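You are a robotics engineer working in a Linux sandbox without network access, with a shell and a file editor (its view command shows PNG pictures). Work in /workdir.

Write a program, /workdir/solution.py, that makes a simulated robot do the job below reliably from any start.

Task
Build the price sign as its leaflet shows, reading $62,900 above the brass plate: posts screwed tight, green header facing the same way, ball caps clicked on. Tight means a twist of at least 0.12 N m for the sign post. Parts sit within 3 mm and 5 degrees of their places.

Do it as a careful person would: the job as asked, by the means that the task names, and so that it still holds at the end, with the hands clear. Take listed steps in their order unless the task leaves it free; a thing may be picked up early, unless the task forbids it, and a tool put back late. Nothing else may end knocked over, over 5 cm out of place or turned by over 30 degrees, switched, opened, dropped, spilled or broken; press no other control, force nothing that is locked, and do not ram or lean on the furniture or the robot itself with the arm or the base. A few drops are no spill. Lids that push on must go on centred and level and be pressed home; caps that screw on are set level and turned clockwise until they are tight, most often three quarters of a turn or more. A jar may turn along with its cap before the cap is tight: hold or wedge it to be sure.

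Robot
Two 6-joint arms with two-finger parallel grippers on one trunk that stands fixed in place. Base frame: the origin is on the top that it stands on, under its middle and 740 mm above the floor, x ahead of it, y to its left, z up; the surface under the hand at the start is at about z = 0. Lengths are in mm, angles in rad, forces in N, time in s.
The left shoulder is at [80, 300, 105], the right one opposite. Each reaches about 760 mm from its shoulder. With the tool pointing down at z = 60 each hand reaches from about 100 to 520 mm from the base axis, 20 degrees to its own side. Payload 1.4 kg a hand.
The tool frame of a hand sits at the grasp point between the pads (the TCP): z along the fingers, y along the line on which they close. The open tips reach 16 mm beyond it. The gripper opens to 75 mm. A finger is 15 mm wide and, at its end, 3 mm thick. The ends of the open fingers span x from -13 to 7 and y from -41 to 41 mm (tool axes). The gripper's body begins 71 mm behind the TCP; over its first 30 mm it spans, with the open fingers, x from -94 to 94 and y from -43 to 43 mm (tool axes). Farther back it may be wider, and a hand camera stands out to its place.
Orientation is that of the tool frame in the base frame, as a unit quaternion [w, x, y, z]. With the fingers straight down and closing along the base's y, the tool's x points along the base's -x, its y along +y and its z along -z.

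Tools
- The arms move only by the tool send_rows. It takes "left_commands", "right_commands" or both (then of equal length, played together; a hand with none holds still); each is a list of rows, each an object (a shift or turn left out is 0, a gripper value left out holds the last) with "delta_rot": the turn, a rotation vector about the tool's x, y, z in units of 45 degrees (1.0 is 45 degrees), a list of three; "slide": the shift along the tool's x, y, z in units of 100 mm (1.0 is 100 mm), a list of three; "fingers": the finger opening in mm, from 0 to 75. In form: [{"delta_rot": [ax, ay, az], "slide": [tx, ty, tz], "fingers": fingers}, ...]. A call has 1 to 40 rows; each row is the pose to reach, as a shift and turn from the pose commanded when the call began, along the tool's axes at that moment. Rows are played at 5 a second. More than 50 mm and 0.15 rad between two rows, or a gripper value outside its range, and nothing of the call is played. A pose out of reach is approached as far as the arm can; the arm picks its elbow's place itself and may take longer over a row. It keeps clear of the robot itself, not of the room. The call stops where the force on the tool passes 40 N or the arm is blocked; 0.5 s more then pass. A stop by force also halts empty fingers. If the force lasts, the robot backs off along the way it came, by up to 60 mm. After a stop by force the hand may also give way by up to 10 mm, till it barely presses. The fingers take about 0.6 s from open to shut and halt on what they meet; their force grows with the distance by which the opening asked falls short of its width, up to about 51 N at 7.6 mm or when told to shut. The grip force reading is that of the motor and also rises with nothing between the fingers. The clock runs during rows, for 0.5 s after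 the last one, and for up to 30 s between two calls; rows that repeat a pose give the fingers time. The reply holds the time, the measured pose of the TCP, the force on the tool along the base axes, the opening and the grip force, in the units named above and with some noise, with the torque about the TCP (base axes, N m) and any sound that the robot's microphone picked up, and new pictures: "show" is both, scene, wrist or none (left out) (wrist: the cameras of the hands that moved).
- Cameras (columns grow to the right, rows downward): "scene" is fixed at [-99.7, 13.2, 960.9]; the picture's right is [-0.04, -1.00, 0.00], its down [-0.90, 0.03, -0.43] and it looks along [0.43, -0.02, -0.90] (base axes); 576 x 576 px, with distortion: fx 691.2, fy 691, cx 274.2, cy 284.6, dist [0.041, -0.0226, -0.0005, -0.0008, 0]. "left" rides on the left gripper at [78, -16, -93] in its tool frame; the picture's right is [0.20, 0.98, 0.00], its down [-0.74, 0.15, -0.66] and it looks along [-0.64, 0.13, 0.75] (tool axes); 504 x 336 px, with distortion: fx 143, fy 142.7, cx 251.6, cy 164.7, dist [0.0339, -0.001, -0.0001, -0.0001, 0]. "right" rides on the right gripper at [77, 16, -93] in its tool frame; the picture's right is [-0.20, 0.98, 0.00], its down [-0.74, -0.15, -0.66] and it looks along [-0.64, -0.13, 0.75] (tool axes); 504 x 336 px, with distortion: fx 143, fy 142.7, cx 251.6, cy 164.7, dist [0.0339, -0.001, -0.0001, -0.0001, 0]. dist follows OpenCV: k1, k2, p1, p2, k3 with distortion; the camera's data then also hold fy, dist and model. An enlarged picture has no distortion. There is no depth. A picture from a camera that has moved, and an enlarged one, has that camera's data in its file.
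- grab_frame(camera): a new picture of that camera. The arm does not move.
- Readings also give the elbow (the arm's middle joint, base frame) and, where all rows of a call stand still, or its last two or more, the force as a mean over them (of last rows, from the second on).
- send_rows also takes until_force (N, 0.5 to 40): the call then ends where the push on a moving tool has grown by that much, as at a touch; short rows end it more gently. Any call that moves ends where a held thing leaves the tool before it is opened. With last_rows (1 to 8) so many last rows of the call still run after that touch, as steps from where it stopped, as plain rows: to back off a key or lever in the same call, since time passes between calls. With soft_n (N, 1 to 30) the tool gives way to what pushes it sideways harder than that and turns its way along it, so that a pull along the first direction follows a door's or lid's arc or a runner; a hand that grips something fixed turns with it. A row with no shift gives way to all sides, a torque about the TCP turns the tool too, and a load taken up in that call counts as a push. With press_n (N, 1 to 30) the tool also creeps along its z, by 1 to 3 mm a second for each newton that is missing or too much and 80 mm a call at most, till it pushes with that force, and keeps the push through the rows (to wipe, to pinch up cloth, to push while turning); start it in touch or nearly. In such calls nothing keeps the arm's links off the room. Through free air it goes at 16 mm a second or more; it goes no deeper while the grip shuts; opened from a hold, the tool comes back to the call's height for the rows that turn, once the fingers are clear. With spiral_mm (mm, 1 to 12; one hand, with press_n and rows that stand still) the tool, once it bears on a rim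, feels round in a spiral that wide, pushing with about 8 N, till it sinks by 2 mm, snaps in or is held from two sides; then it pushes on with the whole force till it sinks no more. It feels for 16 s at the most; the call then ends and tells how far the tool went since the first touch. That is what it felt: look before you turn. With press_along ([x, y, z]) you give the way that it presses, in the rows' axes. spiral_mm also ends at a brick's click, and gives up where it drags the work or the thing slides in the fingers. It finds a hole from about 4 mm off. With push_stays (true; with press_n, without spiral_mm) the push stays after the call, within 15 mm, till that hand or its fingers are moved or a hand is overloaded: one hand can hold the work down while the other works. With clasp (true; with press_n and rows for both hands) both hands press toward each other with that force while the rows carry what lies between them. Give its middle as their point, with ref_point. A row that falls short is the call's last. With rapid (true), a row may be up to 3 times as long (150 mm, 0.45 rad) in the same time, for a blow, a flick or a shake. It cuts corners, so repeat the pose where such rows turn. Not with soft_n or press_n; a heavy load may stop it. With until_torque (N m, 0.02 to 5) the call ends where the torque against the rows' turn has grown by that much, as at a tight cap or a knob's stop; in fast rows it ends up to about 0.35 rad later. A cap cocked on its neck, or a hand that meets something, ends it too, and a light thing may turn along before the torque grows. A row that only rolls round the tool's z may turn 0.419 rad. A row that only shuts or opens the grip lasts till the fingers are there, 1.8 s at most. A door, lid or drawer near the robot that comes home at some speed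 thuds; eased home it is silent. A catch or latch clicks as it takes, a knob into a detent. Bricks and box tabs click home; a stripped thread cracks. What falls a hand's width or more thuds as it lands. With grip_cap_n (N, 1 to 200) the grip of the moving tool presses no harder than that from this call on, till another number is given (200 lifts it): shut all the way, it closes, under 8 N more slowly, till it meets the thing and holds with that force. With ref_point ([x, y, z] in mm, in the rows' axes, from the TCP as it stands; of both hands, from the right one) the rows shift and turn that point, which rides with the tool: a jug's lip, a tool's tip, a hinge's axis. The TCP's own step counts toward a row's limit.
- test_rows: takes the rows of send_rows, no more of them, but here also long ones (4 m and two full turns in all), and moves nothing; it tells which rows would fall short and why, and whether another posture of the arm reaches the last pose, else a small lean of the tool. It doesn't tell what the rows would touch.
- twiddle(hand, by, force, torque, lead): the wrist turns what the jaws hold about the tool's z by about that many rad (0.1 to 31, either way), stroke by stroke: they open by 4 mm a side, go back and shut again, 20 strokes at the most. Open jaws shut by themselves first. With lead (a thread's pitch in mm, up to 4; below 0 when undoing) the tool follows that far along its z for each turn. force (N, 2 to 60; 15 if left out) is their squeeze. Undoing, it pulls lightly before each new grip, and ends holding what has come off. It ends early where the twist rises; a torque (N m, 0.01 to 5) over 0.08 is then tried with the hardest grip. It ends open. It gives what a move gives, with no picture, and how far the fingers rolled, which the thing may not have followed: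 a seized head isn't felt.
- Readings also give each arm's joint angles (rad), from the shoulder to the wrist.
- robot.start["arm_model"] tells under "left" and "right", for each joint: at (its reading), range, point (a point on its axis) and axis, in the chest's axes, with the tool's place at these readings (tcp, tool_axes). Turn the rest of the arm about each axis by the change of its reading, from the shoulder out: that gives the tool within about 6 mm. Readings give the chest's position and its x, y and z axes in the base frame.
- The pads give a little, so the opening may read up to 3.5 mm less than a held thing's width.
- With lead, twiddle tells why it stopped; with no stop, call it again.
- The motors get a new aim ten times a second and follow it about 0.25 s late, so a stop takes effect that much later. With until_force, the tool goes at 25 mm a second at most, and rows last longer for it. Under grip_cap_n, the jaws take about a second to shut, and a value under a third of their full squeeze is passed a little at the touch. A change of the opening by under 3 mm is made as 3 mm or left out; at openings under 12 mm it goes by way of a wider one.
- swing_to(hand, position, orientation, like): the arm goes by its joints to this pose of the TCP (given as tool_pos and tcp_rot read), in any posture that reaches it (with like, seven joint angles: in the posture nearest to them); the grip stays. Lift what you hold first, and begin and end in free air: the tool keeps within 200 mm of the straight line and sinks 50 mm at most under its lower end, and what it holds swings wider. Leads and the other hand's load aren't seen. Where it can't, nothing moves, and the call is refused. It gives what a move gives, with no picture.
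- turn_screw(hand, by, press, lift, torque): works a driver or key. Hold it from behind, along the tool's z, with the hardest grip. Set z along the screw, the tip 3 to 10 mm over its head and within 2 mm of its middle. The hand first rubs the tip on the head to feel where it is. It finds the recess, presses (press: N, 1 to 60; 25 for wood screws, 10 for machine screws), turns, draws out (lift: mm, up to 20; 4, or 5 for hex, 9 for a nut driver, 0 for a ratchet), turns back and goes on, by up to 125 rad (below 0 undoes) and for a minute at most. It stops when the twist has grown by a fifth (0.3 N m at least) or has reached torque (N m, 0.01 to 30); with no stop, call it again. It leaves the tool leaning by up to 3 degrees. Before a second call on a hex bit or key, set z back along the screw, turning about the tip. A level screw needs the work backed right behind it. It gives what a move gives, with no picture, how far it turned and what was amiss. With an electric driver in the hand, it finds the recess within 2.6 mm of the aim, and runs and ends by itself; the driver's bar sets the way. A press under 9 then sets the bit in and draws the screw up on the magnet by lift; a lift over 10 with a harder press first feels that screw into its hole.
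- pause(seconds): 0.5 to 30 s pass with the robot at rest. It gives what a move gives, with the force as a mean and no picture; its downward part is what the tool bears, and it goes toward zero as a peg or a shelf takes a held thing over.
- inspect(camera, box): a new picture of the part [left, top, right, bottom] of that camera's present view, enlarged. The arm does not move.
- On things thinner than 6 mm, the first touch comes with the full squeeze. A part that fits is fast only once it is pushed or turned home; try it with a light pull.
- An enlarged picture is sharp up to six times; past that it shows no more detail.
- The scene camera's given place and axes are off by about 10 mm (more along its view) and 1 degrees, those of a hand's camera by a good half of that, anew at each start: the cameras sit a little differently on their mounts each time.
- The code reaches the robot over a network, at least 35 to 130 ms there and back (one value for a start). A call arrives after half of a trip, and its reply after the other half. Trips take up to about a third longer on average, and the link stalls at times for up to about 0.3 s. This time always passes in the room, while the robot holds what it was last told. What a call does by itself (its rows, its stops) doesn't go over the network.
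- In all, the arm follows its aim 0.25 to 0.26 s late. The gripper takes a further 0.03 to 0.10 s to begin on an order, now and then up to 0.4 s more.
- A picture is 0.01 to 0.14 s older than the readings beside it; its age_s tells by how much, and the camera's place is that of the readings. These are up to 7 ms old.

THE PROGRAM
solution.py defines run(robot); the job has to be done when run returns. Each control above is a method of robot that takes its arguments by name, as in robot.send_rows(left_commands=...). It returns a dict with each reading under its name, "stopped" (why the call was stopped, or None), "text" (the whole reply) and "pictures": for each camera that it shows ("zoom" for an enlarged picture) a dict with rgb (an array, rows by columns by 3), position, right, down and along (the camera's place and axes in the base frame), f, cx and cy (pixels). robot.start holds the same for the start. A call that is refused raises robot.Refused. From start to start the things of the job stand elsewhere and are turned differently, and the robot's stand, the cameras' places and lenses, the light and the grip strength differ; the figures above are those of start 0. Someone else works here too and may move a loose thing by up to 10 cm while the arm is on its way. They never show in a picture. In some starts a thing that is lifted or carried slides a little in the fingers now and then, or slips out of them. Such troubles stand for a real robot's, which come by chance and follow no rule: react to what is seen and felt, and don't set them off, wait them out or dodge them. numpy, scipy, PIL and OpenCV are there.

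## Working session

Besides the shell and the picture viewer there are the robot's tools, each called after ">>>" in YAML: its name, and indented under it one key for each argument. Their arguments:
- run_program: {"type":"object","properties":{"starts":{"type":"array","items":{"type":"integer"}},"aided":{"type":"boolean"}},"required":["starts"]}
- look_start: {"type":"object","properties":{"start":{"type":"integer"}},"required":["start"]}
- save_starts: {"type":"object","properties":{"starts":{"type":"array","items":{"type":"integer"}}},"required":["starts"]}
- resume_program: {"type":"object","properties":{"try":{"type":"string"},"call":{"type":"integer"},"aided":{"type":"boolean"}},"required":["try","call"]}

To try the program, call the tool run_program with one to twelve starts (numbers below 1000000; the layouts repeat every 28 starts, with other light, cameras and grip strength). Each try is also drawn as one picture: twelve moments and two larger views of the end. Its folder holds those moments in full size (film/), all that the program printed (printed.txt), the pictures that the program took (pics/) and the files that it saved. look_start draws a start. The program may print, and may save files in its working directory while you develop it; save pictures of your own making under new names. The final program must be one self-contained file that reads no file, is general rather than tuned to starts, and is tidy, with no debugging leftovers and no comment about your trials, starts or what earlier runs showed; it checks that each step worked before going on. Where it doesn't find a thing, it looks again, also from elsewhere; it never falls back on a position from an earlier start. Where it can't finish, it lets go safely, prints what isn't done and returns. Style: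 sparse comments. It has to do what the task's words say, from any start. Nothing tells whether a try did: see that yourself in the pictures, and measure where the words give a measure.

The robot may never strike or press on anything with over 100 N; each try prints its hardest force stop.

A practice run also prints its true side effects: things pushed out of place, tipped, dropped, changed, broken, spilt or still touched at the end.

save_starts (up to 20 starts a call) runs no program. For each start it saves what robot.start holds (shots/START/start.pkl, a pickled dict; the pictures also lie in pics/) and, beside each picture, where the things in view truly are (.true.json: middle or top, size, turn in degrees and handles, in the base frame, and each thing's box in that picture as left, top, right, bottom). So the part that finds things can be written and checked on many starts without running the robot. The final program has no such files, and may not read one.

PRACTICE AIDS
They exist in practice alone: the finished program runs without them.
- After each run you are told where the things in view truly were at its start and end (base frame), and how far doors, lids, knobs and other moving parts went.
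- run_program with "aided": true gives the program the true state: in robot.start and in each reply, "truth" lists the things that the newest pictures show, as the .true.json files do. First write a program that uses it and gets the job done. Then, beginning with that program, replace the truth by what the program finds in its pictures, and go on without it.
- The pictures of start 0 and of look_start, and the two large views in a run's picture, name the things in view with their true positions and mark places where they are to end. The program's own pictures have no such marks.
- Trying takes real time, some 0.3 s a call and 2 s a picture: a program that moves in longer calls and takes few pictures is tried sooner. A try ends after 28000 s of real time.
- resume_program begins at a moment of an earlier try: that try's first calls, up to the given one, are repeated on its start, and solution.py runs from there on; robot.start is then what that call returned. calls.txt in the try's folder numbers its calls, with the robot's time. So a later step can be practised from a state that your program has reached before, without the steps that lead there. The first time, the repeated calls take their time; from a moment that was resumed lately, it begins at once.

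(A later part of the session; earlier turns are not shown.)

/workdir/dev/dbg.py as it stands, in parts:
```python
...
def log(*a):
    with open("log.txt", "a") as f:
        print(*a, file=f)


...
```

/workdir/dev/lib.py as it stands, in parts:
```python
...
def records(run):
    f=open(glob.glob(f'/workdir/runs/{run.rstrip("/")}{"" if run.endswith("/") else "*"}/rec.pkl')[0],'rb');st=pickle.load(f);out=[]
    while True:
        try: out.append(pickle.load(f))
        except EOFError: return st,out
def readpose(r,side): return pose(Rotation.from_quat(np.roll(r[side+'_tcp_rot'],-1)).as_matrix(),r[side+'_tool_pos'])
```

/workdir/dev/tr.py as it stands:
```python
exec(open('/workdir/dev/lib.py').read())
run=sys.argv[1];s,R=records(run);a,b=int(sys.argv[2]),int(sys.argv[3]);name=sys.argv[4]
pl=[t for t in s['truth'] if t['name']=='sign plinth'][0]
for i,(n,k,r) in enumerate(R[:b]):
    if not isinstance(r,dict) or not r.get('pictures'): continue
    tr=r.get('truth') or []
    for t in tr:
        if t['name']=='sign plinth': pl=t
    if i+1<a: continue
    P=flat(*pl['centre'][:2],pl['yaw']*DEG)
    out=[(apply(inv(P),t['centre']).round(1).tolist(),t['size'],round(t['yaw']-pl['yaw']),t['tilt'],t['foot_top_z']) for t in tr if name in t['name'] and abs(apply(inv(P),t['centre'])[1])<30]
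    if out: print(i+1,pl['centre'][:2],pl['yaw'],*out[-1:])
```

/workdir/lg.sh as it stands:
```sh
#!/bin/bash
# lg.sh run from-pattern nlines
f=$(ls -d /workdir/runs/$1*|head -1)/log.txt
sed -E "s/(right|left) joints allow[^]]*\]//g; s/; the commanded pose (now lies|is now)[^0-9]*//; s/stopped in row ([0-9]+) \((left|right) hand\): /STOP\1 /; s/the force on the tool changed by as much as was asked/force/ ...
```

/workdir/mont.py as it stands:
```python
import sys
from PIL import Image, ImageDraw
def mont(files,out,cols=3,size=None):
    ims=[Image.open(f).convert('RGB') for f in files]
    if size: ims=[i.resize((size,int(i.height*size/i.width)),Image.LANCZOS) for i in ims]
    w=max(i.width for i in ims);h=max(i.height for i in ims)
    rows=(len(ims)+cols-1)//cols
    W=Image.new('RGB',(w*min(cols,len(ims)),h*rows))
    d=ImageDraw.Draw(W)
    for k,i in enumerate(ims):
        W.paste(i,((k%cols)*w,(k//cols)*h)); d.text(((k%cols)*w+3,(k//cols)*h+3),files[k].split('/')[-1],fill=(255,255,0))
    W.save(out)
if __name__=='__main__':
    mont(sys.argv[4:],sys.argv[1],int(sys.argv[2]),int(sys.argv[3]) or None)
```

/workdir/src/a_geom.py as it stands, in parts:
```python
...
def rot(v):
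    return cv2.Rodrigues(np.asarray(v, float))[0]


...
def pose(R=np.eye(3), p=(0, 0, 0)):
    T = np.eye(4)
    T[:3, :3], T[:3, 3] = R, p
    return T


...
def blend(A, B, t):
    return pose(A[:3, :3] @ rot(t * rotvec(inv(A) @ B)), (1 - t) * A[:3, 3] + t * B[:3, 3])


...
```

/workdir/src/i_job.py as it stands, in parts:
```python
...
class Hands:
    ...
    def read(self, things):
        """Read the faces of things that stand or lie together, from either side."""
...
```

>>> run_program:
  starts: [29,31,33,40,44,48,52,34]
  aided: true

```text
start 29: the program ran to its end; ended at 1295 s after 906 calls; force stops 0; side effects: none; picture: runs/018_start29/film.png
truly, at the start (base frame, mm): sign plinth middle [197.0, 20.0, 19.0], turned 96.0 degrees; zero tile middle [372.0, 190.0, 38.0], turned -87.0 degrees; nine tile middle [375.0, 138.0, 38.0], turned -87.0 degrees; dollar tile middle [380.0, 34.0, 38.0], turned -87.0 degrees; two tile middle [383.0, -18.0, 38.0], turned -87.0 degrees; zero tile middle [385.0, -70.0, 38.0], turned -87.0 degrees; six tile middle [391.0, -173.0, 38.0], turned -87.0 degrees; sign header middle [452.0, 5.0, 40.0], turned -90.0 degrees; sign post middle [286.0, 195.0, 47.0], turned -65.0 degrees; sign post middle [399.0, -250.0, 47.0], turned -106.0 degrees; ball cap middle [506.0, 197.0, 12.0], turned -91.0 degrees; ball cap middle [293.0, -59.0, 12.0], turned -166.0 degrees; light bulb middle [420.0, 462.0, 38.0], turned -90.0 degrees; three tile middle [388.0, -121.0, 38.0], turned -87.0 degrees; five tile middle [377.0, 86.0, 38.0], turned -87.0 degrees; light bulb middle [420.0, 510.0, 38.0], turned -90.0 degrees
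truly, at the end (base frame, mm): sign plinth middle [194.0, 19.0, 19.0], turned 98.0 degrees; dollar tile middle [211.0, -98.0, 45.0], turned 98.0 degrees; six tile middle [204.0, -51.0, 45.0], turned 98.0 degrees; sign header middle [195.0, 18.0, 136.0], turned 98.0 degrees; sign post middle [171.0, 179.0, 73.0], turned -120.0 degrees; sign post middle [217.0, -141.0, 73.0], turned 14.0 degrees; ball cap middle [509.0, 197.0, 12.0], turned -22.0 degrees; ball cap middle [217.0, -141.0, 127.0], turned 136.0 degrees; reflector middle [285.0, 486.0, 20.0], turned -90.0 degrees; light bulb middle [420.0, 462.0, 38.0], turned -90.0 degrees; bulb block middle [420.0, 510.0, 9.0], turned -90.0 degrees
header the header would not go into its place
left cap the cap would not go into its place
right cap no way was found to bring the cap to its place
right cap no way was found to bring the cap to its place
right cap no way was found to bring the cap to its place
right cap no way was found to bring the cap to its place
steps done 10

start 31: the program ran to its end; ended at 644 s after 428 calls; force stops 0; side effects: sign tile4 is still touched; picture: runs/018_start31/film.png
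truly, at the start (base frame, mm): sign plinth middle [172.0, 11.0, 19.0], turned -68.0 degrees; zero tile middle [386.0, 108.0, 38.0], turned -89.0 degrees; nine tile middle [388.0, 56.0, 38.0], turned -89.0 degrees; dollar tile middle [390.0, -48.0, 38.0], turned -89.0 degrees; two tile middle [391.0, -100.0, 38.0], turned -89.0 degrees; zero tile middle [393.0, -152.0, 38.0], turned -89.0 degrees; six tile middle [395.0, -256.0, 38.0], turned -89.0 degrees; sign header middle [457.0, -101.0, 40.0], turned -92.0 degrees; sign post middle [307.0, 144.0, 47.0], turned -98.0 degrees; sign post middle [221.0, -407.0, 47.0], turned -61.0 degrees; ball cap middle [449.0, 239.0, 12.0], turned -60.0 degrees; ball cap middle [375.0, -409.0, 12.0], turned -160.0 degrees; light bulb middle [420.0, 362.0, 38.0], turned -90.0 degrees; three tile middle [394.0, -204.0, 38.0], turned -89.0 degrees; light bulb middle [420.0, 410.0, 38.0], turned -90.0 degrees; bulb block middle [420.0, 410.0, 9.0], turned -90.0 degrees
truly, at the end (base frame, mm): sign plinth middle [172.0, 21.0, 19.0], turned -69.0 degrees; zero tile middle [388.0, 108.0, 38.0], turned -89.0 degrees; nine tile middle [389.0, 56.0, 38.0], turned -89.0 degrees; dollar tile middle [163.0, -558.0, 239.0], turned 111.0 degrees; two tile middle [392.0, -100.0, 38.0], turned -89.0 degrees; zero tile middle [393.0, -152.0, 38.0], turned -89.0 degrees; six tile middle [396.0, -256.0, 38.0], turned -89.0 degrees; sign header middle [457.0, -101.0, 40.0], turned -92.0 degrees; sign post middle [307.0, 144.0, 47.0], turned -98.0 degrees; sign post middle [221.0, -407.0, 47.0], turned -61.0 degrees; ball cap middle [449.0, 239.0, 12.0], turned -60.0 degrees; ball cap middle [375.0, -409.0, 12.0], turned -160.0 degrees;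 lamp pan middle [305.0, 610.0, 15.0], turned -90.0 degrees; reflector middle [285.0, 385.0, 20.0], turned -90.0 degrees; light bulb middle [420.0, 458.0, 38.0], turned -90.0 degrees; light bulb middle [420.0, 410.0, 38.0], turned -90.0 degrees
tile 1 the tile would not go into its place
tile 1 the tile would not go into its place
tile 1 the tile would not go into its place
tile 1 the tile would not go into its place
steps done 0

start 33: the program ran to its end; ended at 753 s after 559 calls; force stops 0; side effects: none; picture: runs/018_start33/film.png
truly, at the start (base frame, mm): sign plinth middle [277.0, -9.0, 19.0], turned -92.0 degrees; zero tile middle [374.0, 194.0, 38.0], turned -91.0 degrees; nine tile middle [372.0, 142.0, 38.0], turned -91.0 degrees; dollar tile middle [370.0, 38.0, 38.0], turned -91.0 degrees; two tile middle [368.0, -14.0, 38.0], turned -91.0 degrees; zero tile middle [367.0, -66.0, 38.0], turned -91.0 degrees; six tile middle [364.0, -170.0, 38.0], turned -91.0 degrees; sign header middle [456.0, 31.0, 40.0], turned -87.0 degrees; sign post middle [228.0, 234.0, 47.0], turned -55.0 degrees; sign post middle [400.0, -253.0, 47.0], turned -69.0 degrees; ball cap middle [67.0, 69.0, 12.0], turned 108.0 degrees; ball cap middle [150.0, -10.0, 12.0], turned -26.0 degrees; light bulb middle [420.0, 462.0, 38.0], turned -90.0 degrees; three tile middle [366.0, -118.0, 38.0], turned -91.0 degrees; five tile middle [371.0, 90.0, 38.0], turned -91.0 degrees; light bulb middle [420.0, 510.0, 38.0], turned -90.0 degrees
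truly, at the end (base frame, mm): sign plinth middle [279.0, -9.0, 19.0], turned -92.0 degrees; zero tile middle [273.0, -126.0, 45.0], turned -92.0 degrees; nine tile middle [277.0, -32.0, 45.0], turned -92.0 degrees; dollar tile middle [283.0, 109.0, 45.0], turned -93.0 degrees; two tile middle [279.0, 15.0, 45.0], turned -92.0 degrees; zero tile middle [276.0, -79.0, 45.0], turned -92.0 degrees; six tile middle [281.0, 62.0, 45.0], turned -92.0 degrees; sign header middle [279.0, -9.0, 136.0], turned -92.0 degrees; sign post middle [285.0, 153.0, 73.0], turned -61.0 degrees; sign post middle [273.0, -170.0, 73.0], turned -101.0 degrees; ball cap middle [273.0, -170.0, 127.0], turned -74.0 degrees; ball cap middle [285.0, 153.0, 127.0], turned 92.0 degrees; reflector middle [285.0, 485.0, 20.0], turned -90.0 degrees; bulb block middle [420.0, 510.0, 9.0], turned -90.0 degrees
right cap there is no clear way for the arm
steps done 11

start 40: the program ran to its end; ended at 205 s after 126 calls; force stops 0; side effects: none; picture: runs/018_start40/film.png
truly, at the start (base frame, mm): sign plinth middle [203.0, -14.0, 19.0], turned 110.0 degrees; zero tile middle [397.0, 190.0, 38.0], turned -88.0 degrees; nine tile middle [399.0, 138.0, 38.0], turned -88.0 degrees; dollar tile middle [402.0, 34.0, 38.0], turned -88.0 degrees; two tile middle [403.0, -18.0, 38.0], turned -88.0 degrees; zero tile middle [404.0, -70.0, 38.0], turned -88.0 degrees; six tile middle [407.0, -174.0, 38.0], turned -88.0 degrees; sign header middle [470.0, 71.0, 40.0], turned -89.0 degrees; sign post middle [341.0, 165.0, 47.0], turned -58.0 degrees; sign post middle [445.0, -243.0, 47.0], turned -94.0 degrees; ball cap middle [119.0, 217.0, 12.0], turned -78.0 degrees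; ball cap middle [258.0, -319.0, 12.0], turned 160.0 degrees; light bulb middle [420.0, 462.0, 38.0], turned -90.0 degrees; three tile middle [406.0, -122.0, 38.0], turned -88.0 degrees; five tile middle [400.0, 86.0, 38.0], turned -88.0 degrees; light bulb middle [420.0, 510.0, 38.0], turned -90.0 degrees
truly, at the end (base frame, mm): sign plinth middle [203.0, -14.0, 19.0], turned 110.0 degrees; zero tile middle [397.0, 190.0, 38.0], turned -88.0 degrees; nine tile middle [399.0, 138.0, 38.0], turned -88.0 degrees; dollar tile middle [402.0, 34.0, 38.0], turned -88.0 degrees; two tile middle [403.0, -18.0, 38.0], turned -88.0 degrees; zero tile middle [404.0, -70.0, 38.0], turned -88.0 degrees; six tile middle [407.0, -174.0, 38.0], turned -88.0 degrees; sign header middle [470.0, 71.0, 40.0], turned -89.0 degrees; sign post middle [341.0, 165.0, 47.0], turned -58.0 degrees; sign post middle [445.0, -243.0, 47.0], turned -94.0 degrees; ball cap middle [119.0, 217.0, 12.0], turned -78.0 degrees; ball cap middle [258.0, -319.0, 12.0], turned 160.0 degrees; reflector middle [285.0, 485.0, 20.0], turned -90.0 degrees; lamp pan middle [305.0, 710.0, 15.0], turned -90.0 degrees; light bulb middle [420.0, 558.0, 38.0], turned -90.0 degrees; light bulb middle [420.0, 510.0, 38.0], turned -90.0 degrees
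tile 1 the part was not found
tile 1 the part was not found
tile 1 the part was not found
tile 1 the left arm fell short
steps done 0

start 44: the program ran to its end; ended at 785 s after 575 calls; force stops 0; side effects: none; picture: runs/018_start44/film.png
truly, at the start (base frame, mm): sign plinth middle [155.0, 19.0, 19.0], turned -103.0 degrees; zero tile middle [314.0, 72.0, 38.0], turned -90.0 degrees; nine tile middle [314.0, 20.0, 38.0], turned -90.0 degrees; dollar tile middle [315.0, -84.0, 38.0], turned -90.0 degrees; two tile middle [316.0, -136.0, 38.0], turned -90.0 degrees; zero tile middle [316.0, -188.0, 38.0], turned -90.0 degrees; six tile middle [317.0, -292.0, 38.0], turned -90.0 degrees; sign header middle [448.0, -126.0, 40.0], turned 92.0 degrees; sign post middle [302.0, 215.0, 47.0], turned -83.0 degrees; sign post middle [418.0, -361.0, 47.0], turned -64.0 degrees; ball cap middle [470.0, 207.0, 12.0], turned -155.0 degrees; ball cap middle [200.0, -295.0, 12.0], turned -14.0 degrees; light bulb middle [420.0, 362.0, 38.0], turned -90.0 degrees; three tile middle [316.0, -240.0, 38.0], turned -90.0 degrees; light bulb middle [420.0, 410.0, 38.0], turned -90.0 degrees; bulb block middle [420.0, 410.0, 9.0], turned -90.0 degrees
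truly, at the end (base frame, mm): sign plinth middle [151.0, 27.0, 19.0], turned -100.0 degrees; zero tile middle [139.0, -43.0, 45.0], turned -100.0 degrees; nine tile middle [146.0, 4.0, 45.0], turned -99.0 degrees; dollar tile middle [170.0, 143.0, 45.0], turned -100.0 degrees; two tile middle [154.0, 50.0, 45.0], turned -100.0 degrees; zero tile middle [131.0, -89.0, 45.0], turned -100.0 degrees; six tile middle [162.0, 97.0, 45.0], turned -99.0 degrees; sign header middle [150.0, 28.0, 136.0], turned -100.0 degrees; sign post middle [178.0, 187.0, 73.0], turned -165.0 degrees; sign post middle [124.0, -133.0, 73.0], turned 72.0 degrees; ball cap middle [178.0, 187.0, 127.0], turned 65.0 degrees; ball cap middle [434.0, -224.0, 12.0], turned -130.0 degrees; reflector middle [285.0, 385.0, 20.0], turned -90.0 degrees; bulb block middle [420.0, 410.0, 9.0], turned -90.0 degrees; light bulb middle [420.0, 362.0, 38.0], turned -90.0 degrees; three tile middle [316.0, -240.0, 38.0], turned -89.0 degrees
right cap the right hand was stopped: stopped in row 5 (right hand): the force on the tool changed by as much as was asked; the commanded pose now lies on the row's line, as far along as the tool got
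right cap the right hand was stopped: stopped in row 5 (right hand): the force on the tool changed by as much as was asked; the commanded pose now lies on the row's line, as far along as the tool got
right cap the right hand was stopped: stopped in row 5 (right hand): the force on the tool changed by as much as was asked; the commanded pose now lies on the row's line, as far along as the tool got
right cap the right hand was stopped: stopped in row 5 (right hand): the force on the tool changed by as much as was asked; the commanded pose now lies on the row's line, as far along as the tool got
steps done 10

start 48: the program ran to its end; ended at 1148 s after 845 calls; force stops 0; side effects: none; picture: runs/018_start48/film.png
truly, at the start (base frame, mm): sign plinth middle [176.0, -55.0, 19.0], turned -73.0 degrees; zero tile middle [374.0, 66.0, 38.0], turned -98.0 degrees; nine tile middle [367.0, 15.0, 38.0], turned -98.0 degrees; dollar tile middle [353.0, -88.0, 38.0], turned -98.0 degrees; two tile middle [346.0, -140.0, 38.0], turned -98.0 degrees; zero tile middle [339.0, -191.0, 38.0], turned -98.0 degrees; six tile middle [324.0, -294.0, 38.0], turned -98.0 degrees; sign header middle [464.0, -202.0, 40.0], turned -92.0 degrees; sign post middle [485.0, 48.0, 47.0], turned -112.0 degrees; sign post middle [244.0, -381.0, 47.0], turned -112.0 degrees; ball cap middle [467.0, 200.0, 12.0], turned 132.0 degrees; ball cap middle [147.0, -307.0, 12.0], turned 84.0 degrees; light bulb middle [420.0, 362.0, 38.0], turned -90.0 degrees; three tile middle [331.0, -243.0, 38.0], turned -98.0 degrees; light bulb middle [420.0, 410.0, 38.0], turned -90.0 degrees; bulb block middle [420.0, 410.0, 9.0], turned -90.0 degrees
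truly, at the end (base frame, mm): sign plinth middle [181.0, -60.0, 19.0], turned -72.0 degrees; zero tile middle [216.0, -172.0, 45.0], turned -72.0 degrees; nine tile middle [187.0, -83.0, 45.0], turned -72.0 degrees; dollar tile middle [144.0, 51.0, 45.0], turned -72.0 degrees; two tile middle [172.0, -38.0, 45.0], turned -72.0 degrees; zero tile middle [202.0, -128.0, 45.0], turned -72.0 degrees; six tile middle [158.0, 7.0, 45.0], turned -72.0 degrees; sign header middle [180.0, -61.0, 136.0], turned -72.0 degrees; sign post middle [131.0, 94.0, 73.0], turned -154.0 degrees; sign post middle [230.0, -215.0, 73.0], turned -23.0 degrees; ball cap middle [131.0, 94.0, 127.0], turned 65.0 degrees; ball cap middle [147.0, -307.0, 12.0], turned 84.0 degrees; reflector middle [285.0, 385.0, 20.0], turned -90.0 degrees; light bulb middle [420.0, 410.0, 38.0], turned -90.0 degrees; bulb block middle [420.0, 410.0, 9.0], turned -90.0 degrees; light bulb middle [420.0, 362.0, 38.0], turned -90.0 degrees
tile 2 the tile would not go into its place
header the header would not go into its place
right cap no way was found to bring the cap to its place
right cap no way was found to bring the cap to its place
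right cap no way was found to bring the cap to its place
right cap no way was found to bring the cap to its place
steps done 10

start 52: the program ran to its end; ended at 1164 s after 827 calls; force stops 4, the hardest at 54 N; side effects: none; picture: runs/018_start52/film.png
truly, at the start (base frame, mm): sign plinth middle [171.0, -84.0, 19.0], turned 86.0 degrees; zero tile middle [344.0, 73.0, 38.0], turned -91.0 degrees; nine tile middle [343.0, 21.0, 38.0], turned -91.0 degrees; dollar tile middle [341.0, -83.0, 38.0], turned -91.0 degrees; two tile middle [340.0, -135.0, 38.0], turned -91.0 degrees; zero tile middle [339.0, -187.0, 38.0], turned -91.0 degrees; six tile middle [337.0, -291.0, 38.0], turned -91.0 degrees; sign header middle [431.0, -71.0, 40.0], turned 94.0 degrees; sign post middle [457.0, 140.0, 47.0], turned -79.0 degrees; sign post middle [365.0, -378.0, 47.0], turned -64.0 degrees; ball cap middle [126.0, 137.0, 12.0], turned -44.0 degrees; ball cap middle [274.0, -180.0, 12.0], turned 147.0 degrees; light bulb middle [420.0, 362.0, 38.0], turned -90.0 degrees; three tile middle [338.0, -239.0, 38.0], turned -91.0 degrees; light bulb middle [420.0, 410.0, 38.0], turned -90.0 degrees; bulb block middle [420.0, 410.0, 9.0], turned -90.0 degrees
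truly, at the end (base frame, mm): sign plinth middle [175.0, -85.0, 19.0], turned 85.0 degrees; sign header middle [174.0, -86.0, 136.0], turned 85.0 degrees; sign post middle [190.0, 76.0, 73.0], turned -48.0 degrees; sign post middle [161.0, -247.0, 73.0], turned 60.0 degrees; ball cap middle [126.0, 137.0, 12.0], turned -44.0 degrees; ball cap middle [272.0, -183.0, 12.0], turned -144.0 degrees; lamp pan middle [305.0, 610.0, 15.0], turned -90.0 degrees; reflector middle [285.0, 385.0, 20.0], turned -90.0 degrees; light bulb middle [420.0, 458.0, 38.0], turned -90.0 degrees; light bulb middle [420.0, 410.0, 38.0], turned -90.0 degrees; bulb block middle [420.0, 410.0, 9.0], turned -90.0 degrees; light bulb middle [420.0, 362.0, 38.0], turned -90.0 degrees; three tile middle [338.0, -239.0, 38.0], turned -91.0 degrees
right post the post would not go into its place
right post the post would not go into its place
left cap the right hand was stopped: stopped in row 2 (right hand): the force on the tool passed its limit at 46 N (the readings are from after the stop); the commanded pose is now the measured one
left cap the right hand was stopped: stopped in row 2 (right hand): the force on the tool passed its limit at 54 N (the readings are from after the stop); the commanded pose is now the measured one
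left cap the right hand was stopped: stopped in row 1 (right hand): the force on the tool passed its limit at 44 N (the readings are from after the stop); the commanded pose is now the measured one
left cap the right hand was stopped: stopped in row 1 (right hand): the force on the tool passed its limit at 42 N (the readings are from after the stop); the commanded pose is now the measured one
steps done 9

start 34: the program ran to its end; ended at 991 s after 727 calls; force stops 0; side effects: none; picture: runs/018_start34/film.png
truly, at the start (base frame, mm): sign plinth middle [233.0, -172.0, 19.0], turned -92.0 degrees; zero tile middle [345.0, 214.0, 38.0], turned -84.0 degrees; nine tile middle [351.0, 162.0, 38.0], turned -84.0 degrees; dollar tile middle [362.0, 59.0, 38.0], turned -84.0 degrees; two tile middle [367.0, 7.0, 38.0], turned -84.0 degrees; zero tile middle [373.0, -44.0, 38.0], turned -84.0 degrees; six tile middle [384.0, -148.0, 38.0], turned -84.0 degrees; sign header middle [454.0, 228.0, 40.0], turned -88.0 degrees; sign post middle [244.0, 150.0, 47.0], turned -96.0 degrees; sign post middle [365.0, -233.0, 47.0], turned -64.0 degrees; ball cap middle [268.0, 215.0, 12.0], turned -49.0 degrees; ball cap middle [151.0, -140.0, 12.0], turned 135.0 degrees; light bulb middle [420.0, 462.0, 38.0], turned -90.0 degrees; five tile middle [356.0, 111.0, 38.0], turned -84.0 degrees; three tile middle [379.0, -96.0, 38.0], turned -84.0 degrees; light bulb middle [420.0, 510.0, 38.0], turned -90.0 degrees
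truly, at the end (base frame, mm): sign plinth middle [231.0, -172.0, 19.0], turned -92.0 degrees; zero tile middle [226.0, -290.0, 45.0], turned -92.0 degrees; nine tile middle [230.0, -196.0, 45.0], turned -92.0 degrees; dollar tile middle [234.0, -55.0, 45.0], turned -92.0 degrees; two tile middle [231.0, -149.0, 45.0], turned -92.0 degrees; zero tile middle [228.0, -243.0, 45.0], turned -92.0 degrees; six tile middle [232.0, -102.0, 45.0], turned -92.0 degrees; sign header middle [232.0, -173.0, 136.0], turned -92.0 degrees; sign post middle [236.0, -11.0, 73.0], turned -133.0 degrees; sign post middle [226.0, -334.0, 73.0], turned -107.0 degrees; ball cap middle [265.0, 212.0, 12.0], turned -118.0 degrees; ball cap middle [134.0, -178.0, 12.0], turned -67.0 degrees; reflector middle [285.0, 485.0, 20.0], turned -90.0 degrees; lamp pan middle [305.0, 710.0, 15.0], turned -90.0 degrees; light bulb middle [420.0, 558.0, 38.0], turned -90.0 degrees; light bulb middle [420.0, 510.0, 38.0], turned -90.0 degrees
left post the post would not go into its place
left cap the left hand was stopped: stopped in row 5 (left hand): the force on the tool changed by as much as was asked; the commanded pose now lies on the row's line, as far along as the tool got
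left cap the left hand was stopped: stopped in row 5 (left hand): the force on the tool changed by as much as was asked; the commanded pose now lies on the row's line, as far along as the tool got
left cap the left arm was stopped: stopped in row 9 (left hand): the held thing left the tool; the commanded pose is now the measured one
left cap the left hand was stopped: stopped in row 4 (left hand): the force on the tool changed by as much as was asked; the commanded pose now lies on the row's line, as far along as the tool got
steps done 9
```

```bash
cd /workdir; cat > dev/ins.py <<'E'
import sys,re,glob
for d in sorted(glob.glob(f'/workdir/runs/{sys.argv[1]}*')):
    out=[];cur=None
    for l in open(d+'/log.txt'):
        if l.startswith('PUT'):
            w=l.split();cur=dict(n=w[1][0]+w[2][0].upper(),v=[],z=float(re.findall(r'[-\d.]+',l)[-1]));out.append(cur)
        elif l.startswith('  left [') and cur:
            cur['v'].append([float(x) for x in re.findall(r'-?\d+\.?\d*',l)])
        elif l.startswith('TROUBLE') and cur and 'not go' in l: cur['n']+='!'
    print(d[-11:],' '.join(f"{c['n']}{'' if c['z']>11 else '(r)'}:{max(0,len(c['v'])-3)}" for c in out))
E
python3 dev/ins.py 018
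```

```text
018_start29 tR(r):0 tR:0 tR:0 tR(r):0 tR:0 tR(r):0 tR:0 tL:25 tR(r):0 tR:0 pR:0 pL:6 hL(r):0 hR!:63 hR(r):0 hR:0 cL!:63 cL(r):0 cL(r):0 cL:0
018_start31 tR!:65 tR!(r):67 tR!(r):66 tR!(r):66
018_start33 tL:0 tR:0 tR:2 tL:2 tR:3 tL:2 pL:2 pR:2 hL:6 cL:0 cR(r):0 cR(r):0 cR(r):0 cR:0
018_start34 tL:3 tR:0 tR:0 tL:3 tR:0 tL(r):0 tR:2 pL!:64 pL(r):0 pL:3 pR:22 hL(r):0 hL:17 cL(r):0
018_start40 
018_start44 tR:2 tR:0 tR:0 tL:0 tL:0 tR:0 pL:0 pR:0 hR:0 cL(r):0 cL:22 cR(r):0
018_start48 tR:29 tR!:63 tR(r):7 tR:12 tR:22 tL:3 tR:0 tL:2 pL(r):0 pL:0 pR:0 hR!:63 hR(r):0 hR:0 cL:0
018_start52 tR(r):0 tR:0 tR:0 tR:0 tR(r):0 tR:0 tR(r):0 tR:0 tR:0 pR:0 pL!:66 pL(r):0 pL!:65 pL(r):0 pL:0 hL:2
```

```bash
cd /workdir; ./lg.sh 018_start31 "PUT" 48 | cut -c1-190
```

```text
PUT tile right [128.3 118.9  12.5]
  right 15 rows {'show': 'wrist'} at [127.7 120.  104. ] F [-0.7 -2.7 -0.1] M [ 0.    0.05 -0.03] gap 8.4 None 48.3
  saw {'tile': 0.7, 'plinth': 0.17}
  saw {'tile': 0.7}
  saw {'tile': 0.7, 'plinth': 0.47}
  LOOSENED plinth
  right 1 rows {} at [125.5 123.2 101.3] F [ 0.1 -3.6 -1.7] M [ 0.05  0.01 -0.04] gap 8.4 None 49.3
  err [ 1.29  0.92 -0.19] [ 0.21 -0.07  0.57]
  saw {'tile': 0.46, 'plinth': 0.22}
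  saw {'tile': 0.46}
  saw {'tile': 0.89, 'plinth': 0.26}
  saw {'tile': 0.89}
  LOOSENED tile
  saw {'tile': 0.89, 'plinth': 0.36}
  saw {'tile': 0.89}
  right 3 rows {} at [124.5 122.2  88.2] F [ 0.  -3.5 -1.2] M [ 0.05 -0.02 -0.01] gap 8.4 None 51.1
  err [0.1  1.05 0.35] [-0.12 -0.37 -0.09]
  saw {'tile': 0.77, 'plinth': 0.1}
  saw {'tile': 0.76}
  saw {'tile': 0.77, 'plinth': 0.39}
  saw {'tile': 0.76}
  right 2 rows {} at [124.3 121.4  82.5] F [-0.5  1.2  0.7] M [0.02 0.04 0.04] gap 8.4 None 52.5
  err [-0.15  0.17 -0.43] [-0.32 -0.09 -0.07]
  saw {'tile': 0.75, 'plinth': 0.09}
  saw {'tile': 0.75}
  saw {'tile': 0.75, 'plinth': 0.43}
  LOOSENED plinth
   #43 send_rows  STOP5 force
  right 9 rows {'until_force': 6} at [124.1 121.5  77.4] F [-0.3 -4.9 -1. ] M [ 0.02  0.04 -0.01] gap 8.4 STOP5 force54.5
  left [-1.89 -4.58 11.64  1.13] [ 3.5  3.4 -0.7]
  right 6 rows {} at [124.5 121.3  76.6] F [0.8 2.6 8.9] M [ 0.05  0.02 -0.02] gap 8.4 None 56.3
  left [-1.27 -4.83 10.87  0.76] [ 4.   2.9 -0.8]
  right 6 rows {} at [124.4 121.3  76.3] F [-0.3  1.7 11.5] M [0.05 0.04 0.01] gap 8.4 None 58.1
  left [-1.27 -4.66 10.56  0.42] [ 3.8  2.8 -0.8]
  right 6 rows {} at [124.1 121.6  76.3] F [ 0.   1.6 11.4] M [ 0.08  0.05 -0.01] gap 8.4 None 60.0
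  left [-1.67 -4.65 10.54  0.45] [ 3.7  3.2 -0.7]
  right 6 rows {} at [124.9 121.7  76.4] F [ 0.8  1.8 11.3] M [0.04 0.07 0.04] gap 8.4 None 61.8
  left [-0.96 -4.64 10.67  0.31] [ 3.9  2.5 -0.7]
  right 6 rows {} at [125.4 122.   76.6] F [ 1.4  1.  11.2] M [0.   0.02 0.01] gap 8.4 None 63.6
  left [-0.51 -4.66 10.84  0.24] [ 4.1  2.1 -0.8]
  right 6 rows {} at [125.2 122.   76.6] F [-0.5  1.2 10.5] M [0.   0.05 0.03] gap 8.4 None 65.4
  left [-0.76 -4.37 10.88  0.22] [ 3.8  2.3 -0.7]
  right 6 rows {} at [124.5 122.2  76.4] F [ 0.9 -1.2 11.1] M [0.   0.06 0.12] gap 8.4 None 67.2
  left [-1.47 -4.17 10.68  0.06] [ 3.3  2.8 -0.6]
  right 6 rows {} at [125.  122.3  76.7] F [ 0.3  0.7 11.7] M [-0.05  0.04  0.09] gap 8.4 None 69.1
  left [-0.95 -4.21 10.94  0.07] [ 3.5  2.4 -0.7]
  right 6 rows {} at [125.7 122.4  76.5] F [-0.6  0.2 10. ] M [-0.04  0.01  0.09] gap 8.4 None 70.9
  left [-0.37 -4.06 10.72 -0.09] [ 3.6  1.8 -0.7]
```

```bash
cd /workdir; cat > dev/t32.py <<'E'
exec(open('/workdir/dev/lib.py').read())
np.set_printoptions(precision=1)
s,R=records(sys.argv[1]);side=sys.argv[2];a,b=int(sys.argv[3]),int(sys.argv[4]);C=readpose(s,side)
for i,(n,k,r) in enumerate(R[:b]):
    if n!='send_rows' or side+'_commands' not in k: continue
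    Ds=[pose(rot(np.array(x['delta_rot'])*np.pi/4),np.array(x['slide'])*100) for x in k[side+'_commands']];T=readpose(r,side)
    N=C@Ds[-1]
    if r['stopped']:
        if "row's line" in r['stopped']:
            d=(N-C)[:3,3];t=((T-C)[:3,3]@d)/(d@d);N=blend(C,N,t)
        else: N=T
    if i+1>=a: print(i+1,'cmd move',(N-C)[:3,3],'first',(C@Ds[0]-C)[:3,3],'read-cmd',(T-N)[:3,3],'F',np.array(r[side+'_wrist_force']),'read',T[:3,3],'reach' in r['text'])
    C=N
E
python3 dev/t32.py 018_start31 right 36 56; ls runs/018_start31/s0* | wc -l; grep -n "snap" runs/018_start31/log.txt | sed -n 20,45p | tr '\n' ' '; grep -n "^PUT" runs/018_start31/log.txt | head -1
```

```text
36 cmd move [-241.   172.4    8.4] first [ 1.8  1.2 31.8] read-cmd [-0.5 -0.7  1.2] F [-0.7 -2.7 -0.1] read [124.  125.2 100.1] False
37 cmd move [-3.5  2.7 -1. ] first [-3.5  2.7 -1. ] read-cmd [0.8 0.2 1. ] F [ 0.1 -3.6 -1.7] read [121.8 128.8  98.8] False
39 cmd move [ -0.3  -1.7 -14.3] first [-0.1 -0.8 -7.1] read-cmd [0.1 0.7 1.4] F [ 0.  -3.5 -1.2] read [120.8 127.6  85. ] False
41 cmd move [-0.1 -0.5 -5.1] first [-0.1 -0.5 -5.1] read-cmd [-0.2  0.4  0.9] F [-0.5  1.2  0.7] read [120.5 126.8  79.3] False
43 cmd move [ 0.3  0.8 -3.9] first [ 0.2  0.5 -2.3] read-cmd [-0.6 -0.2 -0.1] F [-0.3 -4.9 -1. ] read [120.4 127.   74.4] False
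44 cmd move [-0.   0.4 -4.6] first [-0.1  0.5  2.9] read-cmd [-0.1 -0.8  3.7] F [0.8 2.6 8.9] read [120.8 126.8  73.6] False
45 cmd move [ 0.4  1.7 -0.8] first [0.4 1.7 6.7] read-cmd [-0.7 -2.5  4.2] F [-0.3  1.7 11.5] read [120.7 126.8  73.3] False
46 cmd move [ 0.4  1.5 -0.3] first [0.4 1.6 7.2] read-cmd [-1.4 -3.7  4.4] F [ 0.   1.6 11.4] read [120.4 127.1  73.2] False
47 cmd move [ 0.5  1.4 -0. ] first [0.5 1.4 7.5] read-cmd [-1.2 -5.   4.5] F [ 0.8  1.8 11.3] read [121.2 127.2  73.3] False
48 cmd move [0.3 1.4 0.1] first [0.3 1.3 7.6] read-cmd [-0.9 -6.1  4.5] F [ 1.4  1.  11.2] read [121.7 127.4  73.4] False
49 cmd move [0.1 1.3 0.2] first [0.1 1.2 7.7] read-cmd [-1.3 -7.4  4.4] F [-0.5  1.2 10.5] read [121.5 127.4  73.5] False
50 cmd move [0.2 1.3 0. ] first [0.2 1.2 7.5] read-cmd [-2.1 -8.5  4.2] F [ 0.9 -1.2 11.1] read [120.8 127.6  73.3] False
51 cmd move [ 0.4  1.2 -0.2] first [0.4 1.1 7.3] read-cmd [-2.1 -9.7  4.6] F [ 0.3  0.7 11.7] read [121.3 127.7  73.5] False
52 cmd move [0.2 1.2 0.3] first [0.2 1.  7.8] read-cmd [ -1.6 -10.7   4.1] F [-0.6  0.2 10. ] read [122.  127.8  73.3] False
53 cmd move [ 0.   1.2 -0.2] first [-0.   1.   7.3] read-cmd [ -2.1 -12.2   4.4] F [-0.7  0.8 11.9] read [121.5 127.5  73.4] False
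54 cmd move [0.2 1.2 0.1] first [0.1 1.  7.6] read-cmd [ -2.2 -13.1   4.1] F [-0.2 -2.2  9.5] read [121.6 127.8  73.2] False
55 cmd move [ 0.2  1.1 -0.1] first [0.1 0.9 7.4] read-cmd [ -3.  -14.2   4.2] F [-0.3 -0.3 14.3] read [121.  127.9  73.2] False
56 cmd move [0.3 1.1 0. ] first [0.3 0.8 7.5] read-cmd [ -3.5 -15.2   4.3] F [ 0.2  0.9 13.6] read [120.8 128.   73.3] False
100
115:  snap 19 right 117:  snap 20 right 124:  snap 21 right 127:  snap 22 right 131:  snap 23 right 137:  snap 24 right 140:  snap 25 right 146:  snap 26 right 148:  snap 27 right 218:  snap 28 right 220:  snap 29 right 226:  snap 30 right 228:  snap 31 right 234:  snap 32 right 236:  snap 33 right 309:  snap 34 right 311:  snap 35 right 317:  snap 36 right 320:  snap 37 right 326:  snap 38 right 328:  snap 39 right 401:  snap 40 right 403:  snap 41 right 416:  snap 42 scene 418:  snap 43 scene 421:  snap 44 scene 109:PUT tile right [128.3 118.9  12.5]
```

```bash
cd /workdir; grep -n "6 rows {}" runs/018_start48/log.txt | head -2; grep -B12 -m1 "6 rows {}" runs/018_start48/log.txt | grep "#" | tail -1 | cut -c1-30;  python3 - <<'E'
exec(open('/workdir/dev/lib.py').read())
s,R=records('018_start31')
for i in (43,44,45,50): print(R[i-1][2]['text'][-420:].replace('\n',' | '),'\n')
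print(R[49][1])
E
```

```text
55:  right 16 rows {} at [ 170.4 -185.4  286.7] F [ 1.5 -0.3  1. ] M [ 0.05 -0.01  0.03] gap 54.9 None 32.9
98:  right 16 rows {} at [ 193.3 -407.1  215.5] F [0.4 1.6 1.6] M [-0.06 -0.02  0.03] gap 54.9 None 62.6
   #21 send_rows right joints 
int angles: [1.415, 0.623, 0.0, 1.19, 1.147, 1.414, -0.475] | right_elbow: [87.1, -127.9, 319.1] | right joints allow a turn about the tool's z of: [2.618, -1.571] | chest position: [-0.0, 0.1, 104.8] | chest axes: [[1.0, 0.0, 0.0], [0.0, 1.0, 0.0], [0.0, 0.0, 1.0]] | stopped in row 5 (right hand): the force on the tool changed by as much as was asked; the commanded pose now lies on the row's line, as far along as the tool got 

p_rot: [-0.046, 0.808, -0.578, -0.108] | right_wrist_force: [0.8, 2.6, 8.9] | right_moment: [0.05, 0.02, -0.02] | right_finger_gap: 8.4 | right_grip_force: 58.8 | right_joint angles: [1.417, 0.621, 0.0, 1.196, 1.141, 1.419, -0.469] | right_elbow: [87.1, -128.1, 320.0] | right joints allow a turn about the tool's z of: [2.618, -1.571] | chest position: [-0.0, 0.1, 104.8] | chest axes: [[1.0, 0.0, 0.0], [0.0, 1.0, 0.0], [0.0, 0.0, 1.0]] 

cp_rot: [-0.048, 0.806, -0.58, -0.108] | right_wrist_force: [-0.3, 1.7, 11.5] | right_moment: [0.05, 0.04, 0.01] | right_finger_gap: 8.4 | right_grip_force: 59.5 | right_joint angles: [1.417, 0.62, 0.0, 1.201, 1.138, 1.421, -0.464] | right_elbow: [87.0, -129.1, 320.0] | right joints allow a turn about the tool's z of: [2.618, -1.571] | chest position: [-0.0, 0.1, 104.8] | chest axes: [[1.0, 0.0, 0.0], [0.0, 1.0, 0.0], [0.0, 0.0, 1.0]] 

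tcp_rot: [-0.044, 0.804, -0.583, -0.108] | right_wrist_force: [0.9, -1.2, 11.1] | right_moment: [0.0, 0.06, 0.12] | right_finger_gap: 8.4 | right_grip_force: 58.8 | right_joint angles: [1.415, 0.63, 0.0, 1.183, 1.15, 1.421, -0.457] | right_elbow: [86.9, -126.9, 317.8] | right joints allow a turn about the tool's z of: [2.618, -1.571] | chest position: [-0.0, 0.1, 104.8] | chest axes: [[1.0, 0.0, 0.0], [0.0, 1.0, 0.0], [0.0, 0.0, 1.0]] 

{'right_commands': [{'delta_rot': [0.0029031394714694515, -0.004557560664289947, 0.0007591165687473761], 'slide': [-0.02918290076208322, -0.0023117291348958703, -0.07060527225424103]}, {'delta_rot': [0.0029031394714694515, -0.004557560664289947, 0.0007591165687473761], 'slide': [-0.02918290076208322, -0.0023117291348958703, -0.07060527225424103]}, {'delta_rot': [0.0029031394714694515, -0.004557560664289947, 0.0007591165687473761], 'slide': [-0.02918290076208322, -0.0023117291348958703, -0.07060527225424103]}, {'delta_rot': [0.00290407882619083, -0.004559464502274694, 0.000758793228826501], 'slide': [-0.02327338298791304, -0.00351789482470366, -0.04635324090223207]}, {'delta_rot': [0.0029043925786782425, -0.004560100400397034, 0.0007586852305353994], 'slide': [-0.017359893470670896, -0.004723007550679199, -0.022095862746961927]}, {'delta_rot': [0.002904093992257937, -0.004559495240114196, 0.0007587880084398874], 'slide': [-0.011442445695225274, -0.0059270520837714, 0.002166733543337145]}]}
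```

```bash
cd /workdir; python3 mont.py v/a.png 3 500 runs/018_start31/s0{19,20,21,24,25,27}.jpg
```

```text
(no output)
```

View /workdir/v/a.png

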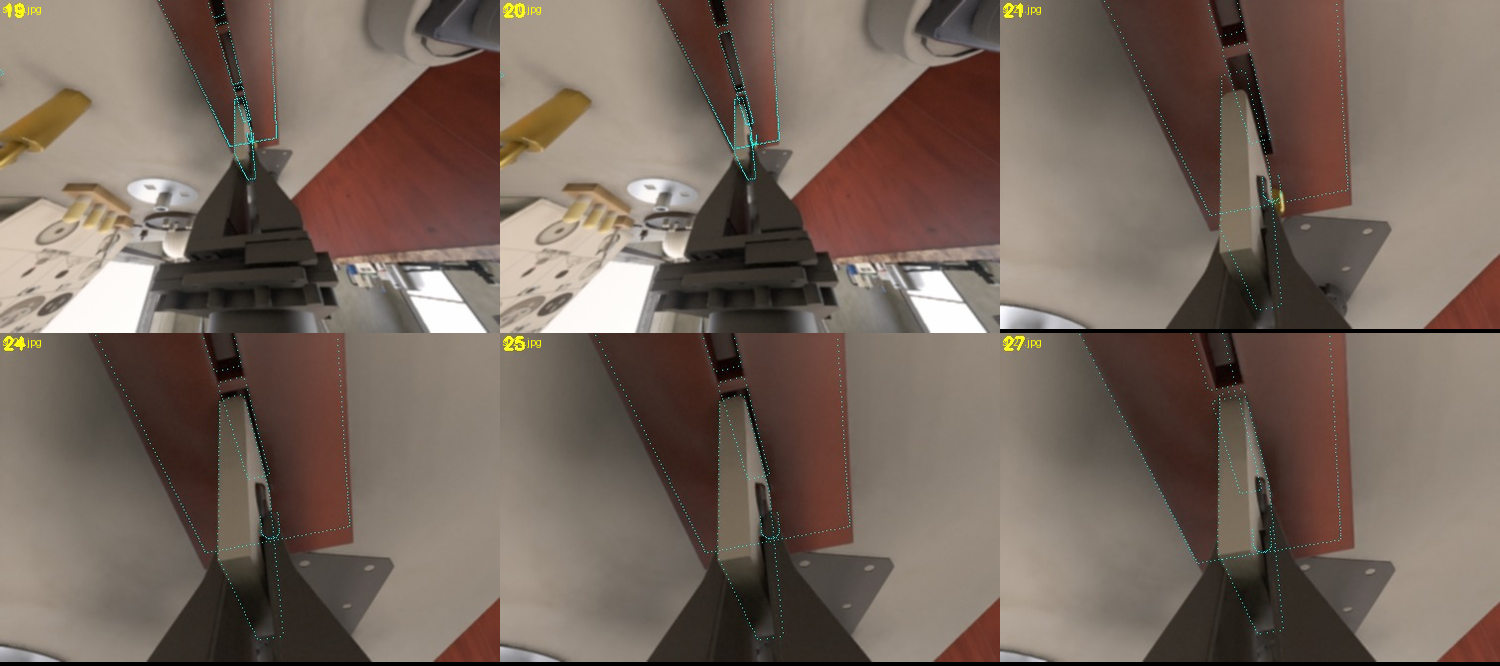

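```bash
cd /workdir; python3 dev/t32.py 018_start31 right 61 74 | cut -c1-140; grep -n "{} at\|#" runs/018_start48/log.txt | grep -B3 -m1 " right 6 rows" | cut -c1-60;  python3 dev/t32.py 018_start48 right 52 72 | cut -c1-140
```

```text
61 cmd move [0.3 0.9 0.3] first [0.2 0.5 7.8] read-cmd [ -3.9 -20.1   3.8] F [ 0.  -1.7 12.1] read [122.  128.2  73.4] False
62 cmd move [0.  1.  0.1] first [-0.1  0.5  7.6] read-cmd [ -4.1 -20.8   3.7] F [-0.6 -3.4 11.2] read [121.9 128.5  73.3] False
63 cmd move [0.1 0.9 0. ] first [-0.1  0.4  7.5] read-cmd [ -4.5 -21.7   3.7] F [-0.5 -1.2 11.4] read [121.5 128.5  73.4] False
64 cmd move [-0.7 -3.2 16.9] first [-0.2 -1.1  5.6] read-cmd [ -4.2 -17.6  -3.6] F [-1.8 -7.9 -3.3] read [121.1 129.4  83. ] False
66 cmd move [ 2.3  3.3 -0.2] first [ 2.3  3.3 -0.2] read-cmd [ -4.7 -21.3  -3.2] F [-0.5  0.3  1.3] read [122.9 129.   83.2] False
68 cmd move [-1.2  8.4 -3.3] first [-1.2  8.4 -3.3] read-cmd [ -5.3 -28.4  -0.6] F [ -2.2 -10.    1.1] read [121.1 130.3  82.4] False
70 cmd move [ 0.  -1.1  4.7] first [-0.   0.5 -2.2] read-cmd [ -6.5 -28.6  -6.8] F [ 0.3 -3.9 -2.1] read [120.  129.   80.9] False
71 cmd move [-0.   0.3 -4.4] first [-0.2 -0.2  3.1] read-cmd [ -6.5 -29.2  -5.6] F [1.1 2.8 3.3] read [120.  128.7  77.7] False
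72 cmd move [ -0.2  -6.1 -17. ] first [-0.  -0.8 -2.3] read-cmd [ -6.6 -23.7   8.5] F [-0.9 -4.3 -0.4] read [119.6 128.2  74.8] False
73 cmd move [ 1.1 12.1 -3.4] first [ 0.9 11.5  4.1] read-cmd [ -7.4 -34.2  11.1] F [ 0.8  1.6 11.7] read [119.9 129.8  74. ] False
74 cmd move [0.5 3.9 0.2] first [0.3 3.  7.6] read-cmd [ -7.6 -38.5  10.7] F [-0.4  1.7 11.2] read [120.3 129.4  73.8] False
187:  right 2 rows {} at [155.7  73.   91.5] F [-0.9 -2.  -0
197:   #56 send_rows right joints allow a turn about the too
200:   #57 send_rows right joints allow a turn about the too
201:  right 6 rows {} at [155.6  72.4  86.6] F [1.1 0.3 1.2]
52 cmd move [-0.9  3.1 -6.9] first [-0.9  3.1 -6.9] read-cmd [ 0.2 -0.8 -0. ] F [0.9 2.8 0.9] read [151.4  53.5 103. ] False
54 cmd move [-1.6  0.7 -6.6] first [-1.6  0.7 -6.6] read-cmd [ 0.  -0.6  0.6] F [-0.9 -2.  -0.8] read [149.7  54.4  97. ] False
56 cmd move [-0.   0.  -1.3] first [-0.   0.1 -2.3] read-cmd [-0.2 -0.9 -0. ] F [ 0.  -0.7 -1.9] read [149.5  54.1  95.1] False
57 cmd move [-0.1 -0.3 -4.4] first [-0.2 -0.5  3.1] read-cmd [ 0.1 -0.7  1.5] F [1.1 0.3 1.2] read [149.6  54.   92.2] False
58 cmd move [ 0.   0.1 -2. ] first [ 0.   0.1 -2.5] read-cmd [ 0.  -0.5 -0. ] F [-0.1 -2.2 -0.1] read [149.6  54.2  88.7] False
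59 cmd move [-1.2 -0.5 -4.4] first [-1.2 -0.7  3.1] read-cmd [ 0.2 -0.2  3.5] F [1.6 1.4 9.2] read [148.6  54.   87.8] False
60 cmd move [ 0.8 -0.4 -0.8] first [ 0.7 -0.6  6.6] read-cmd [0.8 0.2 3.9] F [1.1 3.  9.3] read [150.   53.9  87.4] False
61 cmd move [-0.8  2.4 -0.3] first [-0.8  2.2  7.1] read-cmd [ 0.3 -1.1  3.8] F [ 0.4  1.1 12.2] read [148.7  55.   86.9] False
62 cmd move [-0.3 -2.2 -0.8] first [-0.3 -2.3  6.7] read-cmd [0.8 0.4 4.7] F [-0.9  2.  12.1] read [148.9  54.3  87.1] False
63 cmd move [1.6 2.7 0.5] first [1.6 2.6 8. ] read-cmd [ 0.3 -1.2  4.4] F [0.9 2.1 9.2] read [150.   55.4  87.3] False
64 cmd move [-1.3 -3.  -0.3] first [-1.3 -3.2  7.1] read-cmd [1.2 0.8 4.7] F [ 0.1  0.1 11.2] read [149.6  54.4  87.3] False
65 cmd move [-0.8 -0.1  0.3] first [-0.8 -0.2  7.7] read-cmd [1.9 0.8 4.3] F [ 1.6  2.1 12.3] read [149.5  54.3  87.2] False
66 cmd move [-0.4 -0.3 -0. ] first [-0.4 -0.4  7.4] read-cmd [1.6 1.4 4.5] F [ 2.   2.3 11.6] read [148.8  54.6  87.3] False
67 cmd move [-0.2  2.9  0.2] first [-0.2  2.8  7.7] read-cmd [ 2.3 -0.8  4.2] F [ 0.9  2.  11.2] read [149.3  55.3  87.2] False
68 cmd move [-0.3 -2.7 -0.5] first [-0.3 -2.8  6.9] read-cmd [2.1 1.5 4.5] F [ 1.3  1.2 12.9] read [148.7  54.9  87. ] False
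69 cmd move [ 0.4 -0.8  0. ] first [ 0.4 -0.9  7.5] read-cmd [2.3 1.9 4.3] F [ 1.5  1.9 11.1] read [149.3  54.5  86.8] False
70 cmd move [-0.7 -0.1 -0.1] first [-0.6 -0.1  7.4] read-cmd [3.4 1.8 4.4] F [ 1.3  1.7 11.8] read [149.7  54.3  86.9] False
71 cmd move [-0.5 -0.2  0.1] first [-0.4 -0.3  7.5] read-cmd [3.4 2.6 4.4] F [1.  2.3 9.9] read [149.2  54.9  87. ] False
72 cmd move [-0.3 -0.4 -0. ] first [-0.2 -0.5  7.5] read-cmd [3.7 2.8 4.2] F [ 1.4 -1.5 10.6] read [149.2  54.7  86.8] False
```

```bash
cd /workdir; python3 dev/tr.py 018_start31 36 72 dollar | cut -c1-150; ls runs/018_start31/film; python3 mont.py v/a.png 2 640 runs/018_start31/film/*0[12]*.png
```

```text
36 [172.0, 11.0] -68.0 ([-118.7, 2.6, 72.0], [42.0, 9.0, 66.0], 0, 2, [38.0, 106.0])
38 [172.0, 11.0] -68.0 ([-121.4, 3.8, 70.0], [42.0, 9.0, 66.0], 0, 2, [37.0, 104.0])
40 [172.0, 11.0] -68.0 ([-120.3, 1.2, 57.0], [42.0, 9.0, 66.0], 0, 4, [22.0, 92.0])
42 [172.0, 11.0] -68.0 ([-119.4, 0.8, 51.0], [42.0, 9.0, 66.0], 0, 5, [17.0, 86.0])
65 [172.0, 11.0] -68.0 ([-120.3, 1.2, 55.0], [42.0, 9.0, 66.0], -1, 5, [20.0, 90.0])
67 [172.0, 11.0] -68.0 ([-120.3, 1.2, 55.0], [42.0, 9.0, 66.0], -1, 5, [20.0, 89.0])
69 [172.0, 11.0] -68.0 ([-121.3, 1.5, 55.0], [42.0, 9.0, 66.0], -2, 6, [20.0, 90.0])
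00_0s.png
01_36s.png
02_60s.png
03_92s.png
04_131s.png
05_185s.png
06_224s.png
07_308s.png
08_421s.png
09_520s.png
10_578s.png
11_644s.png
```

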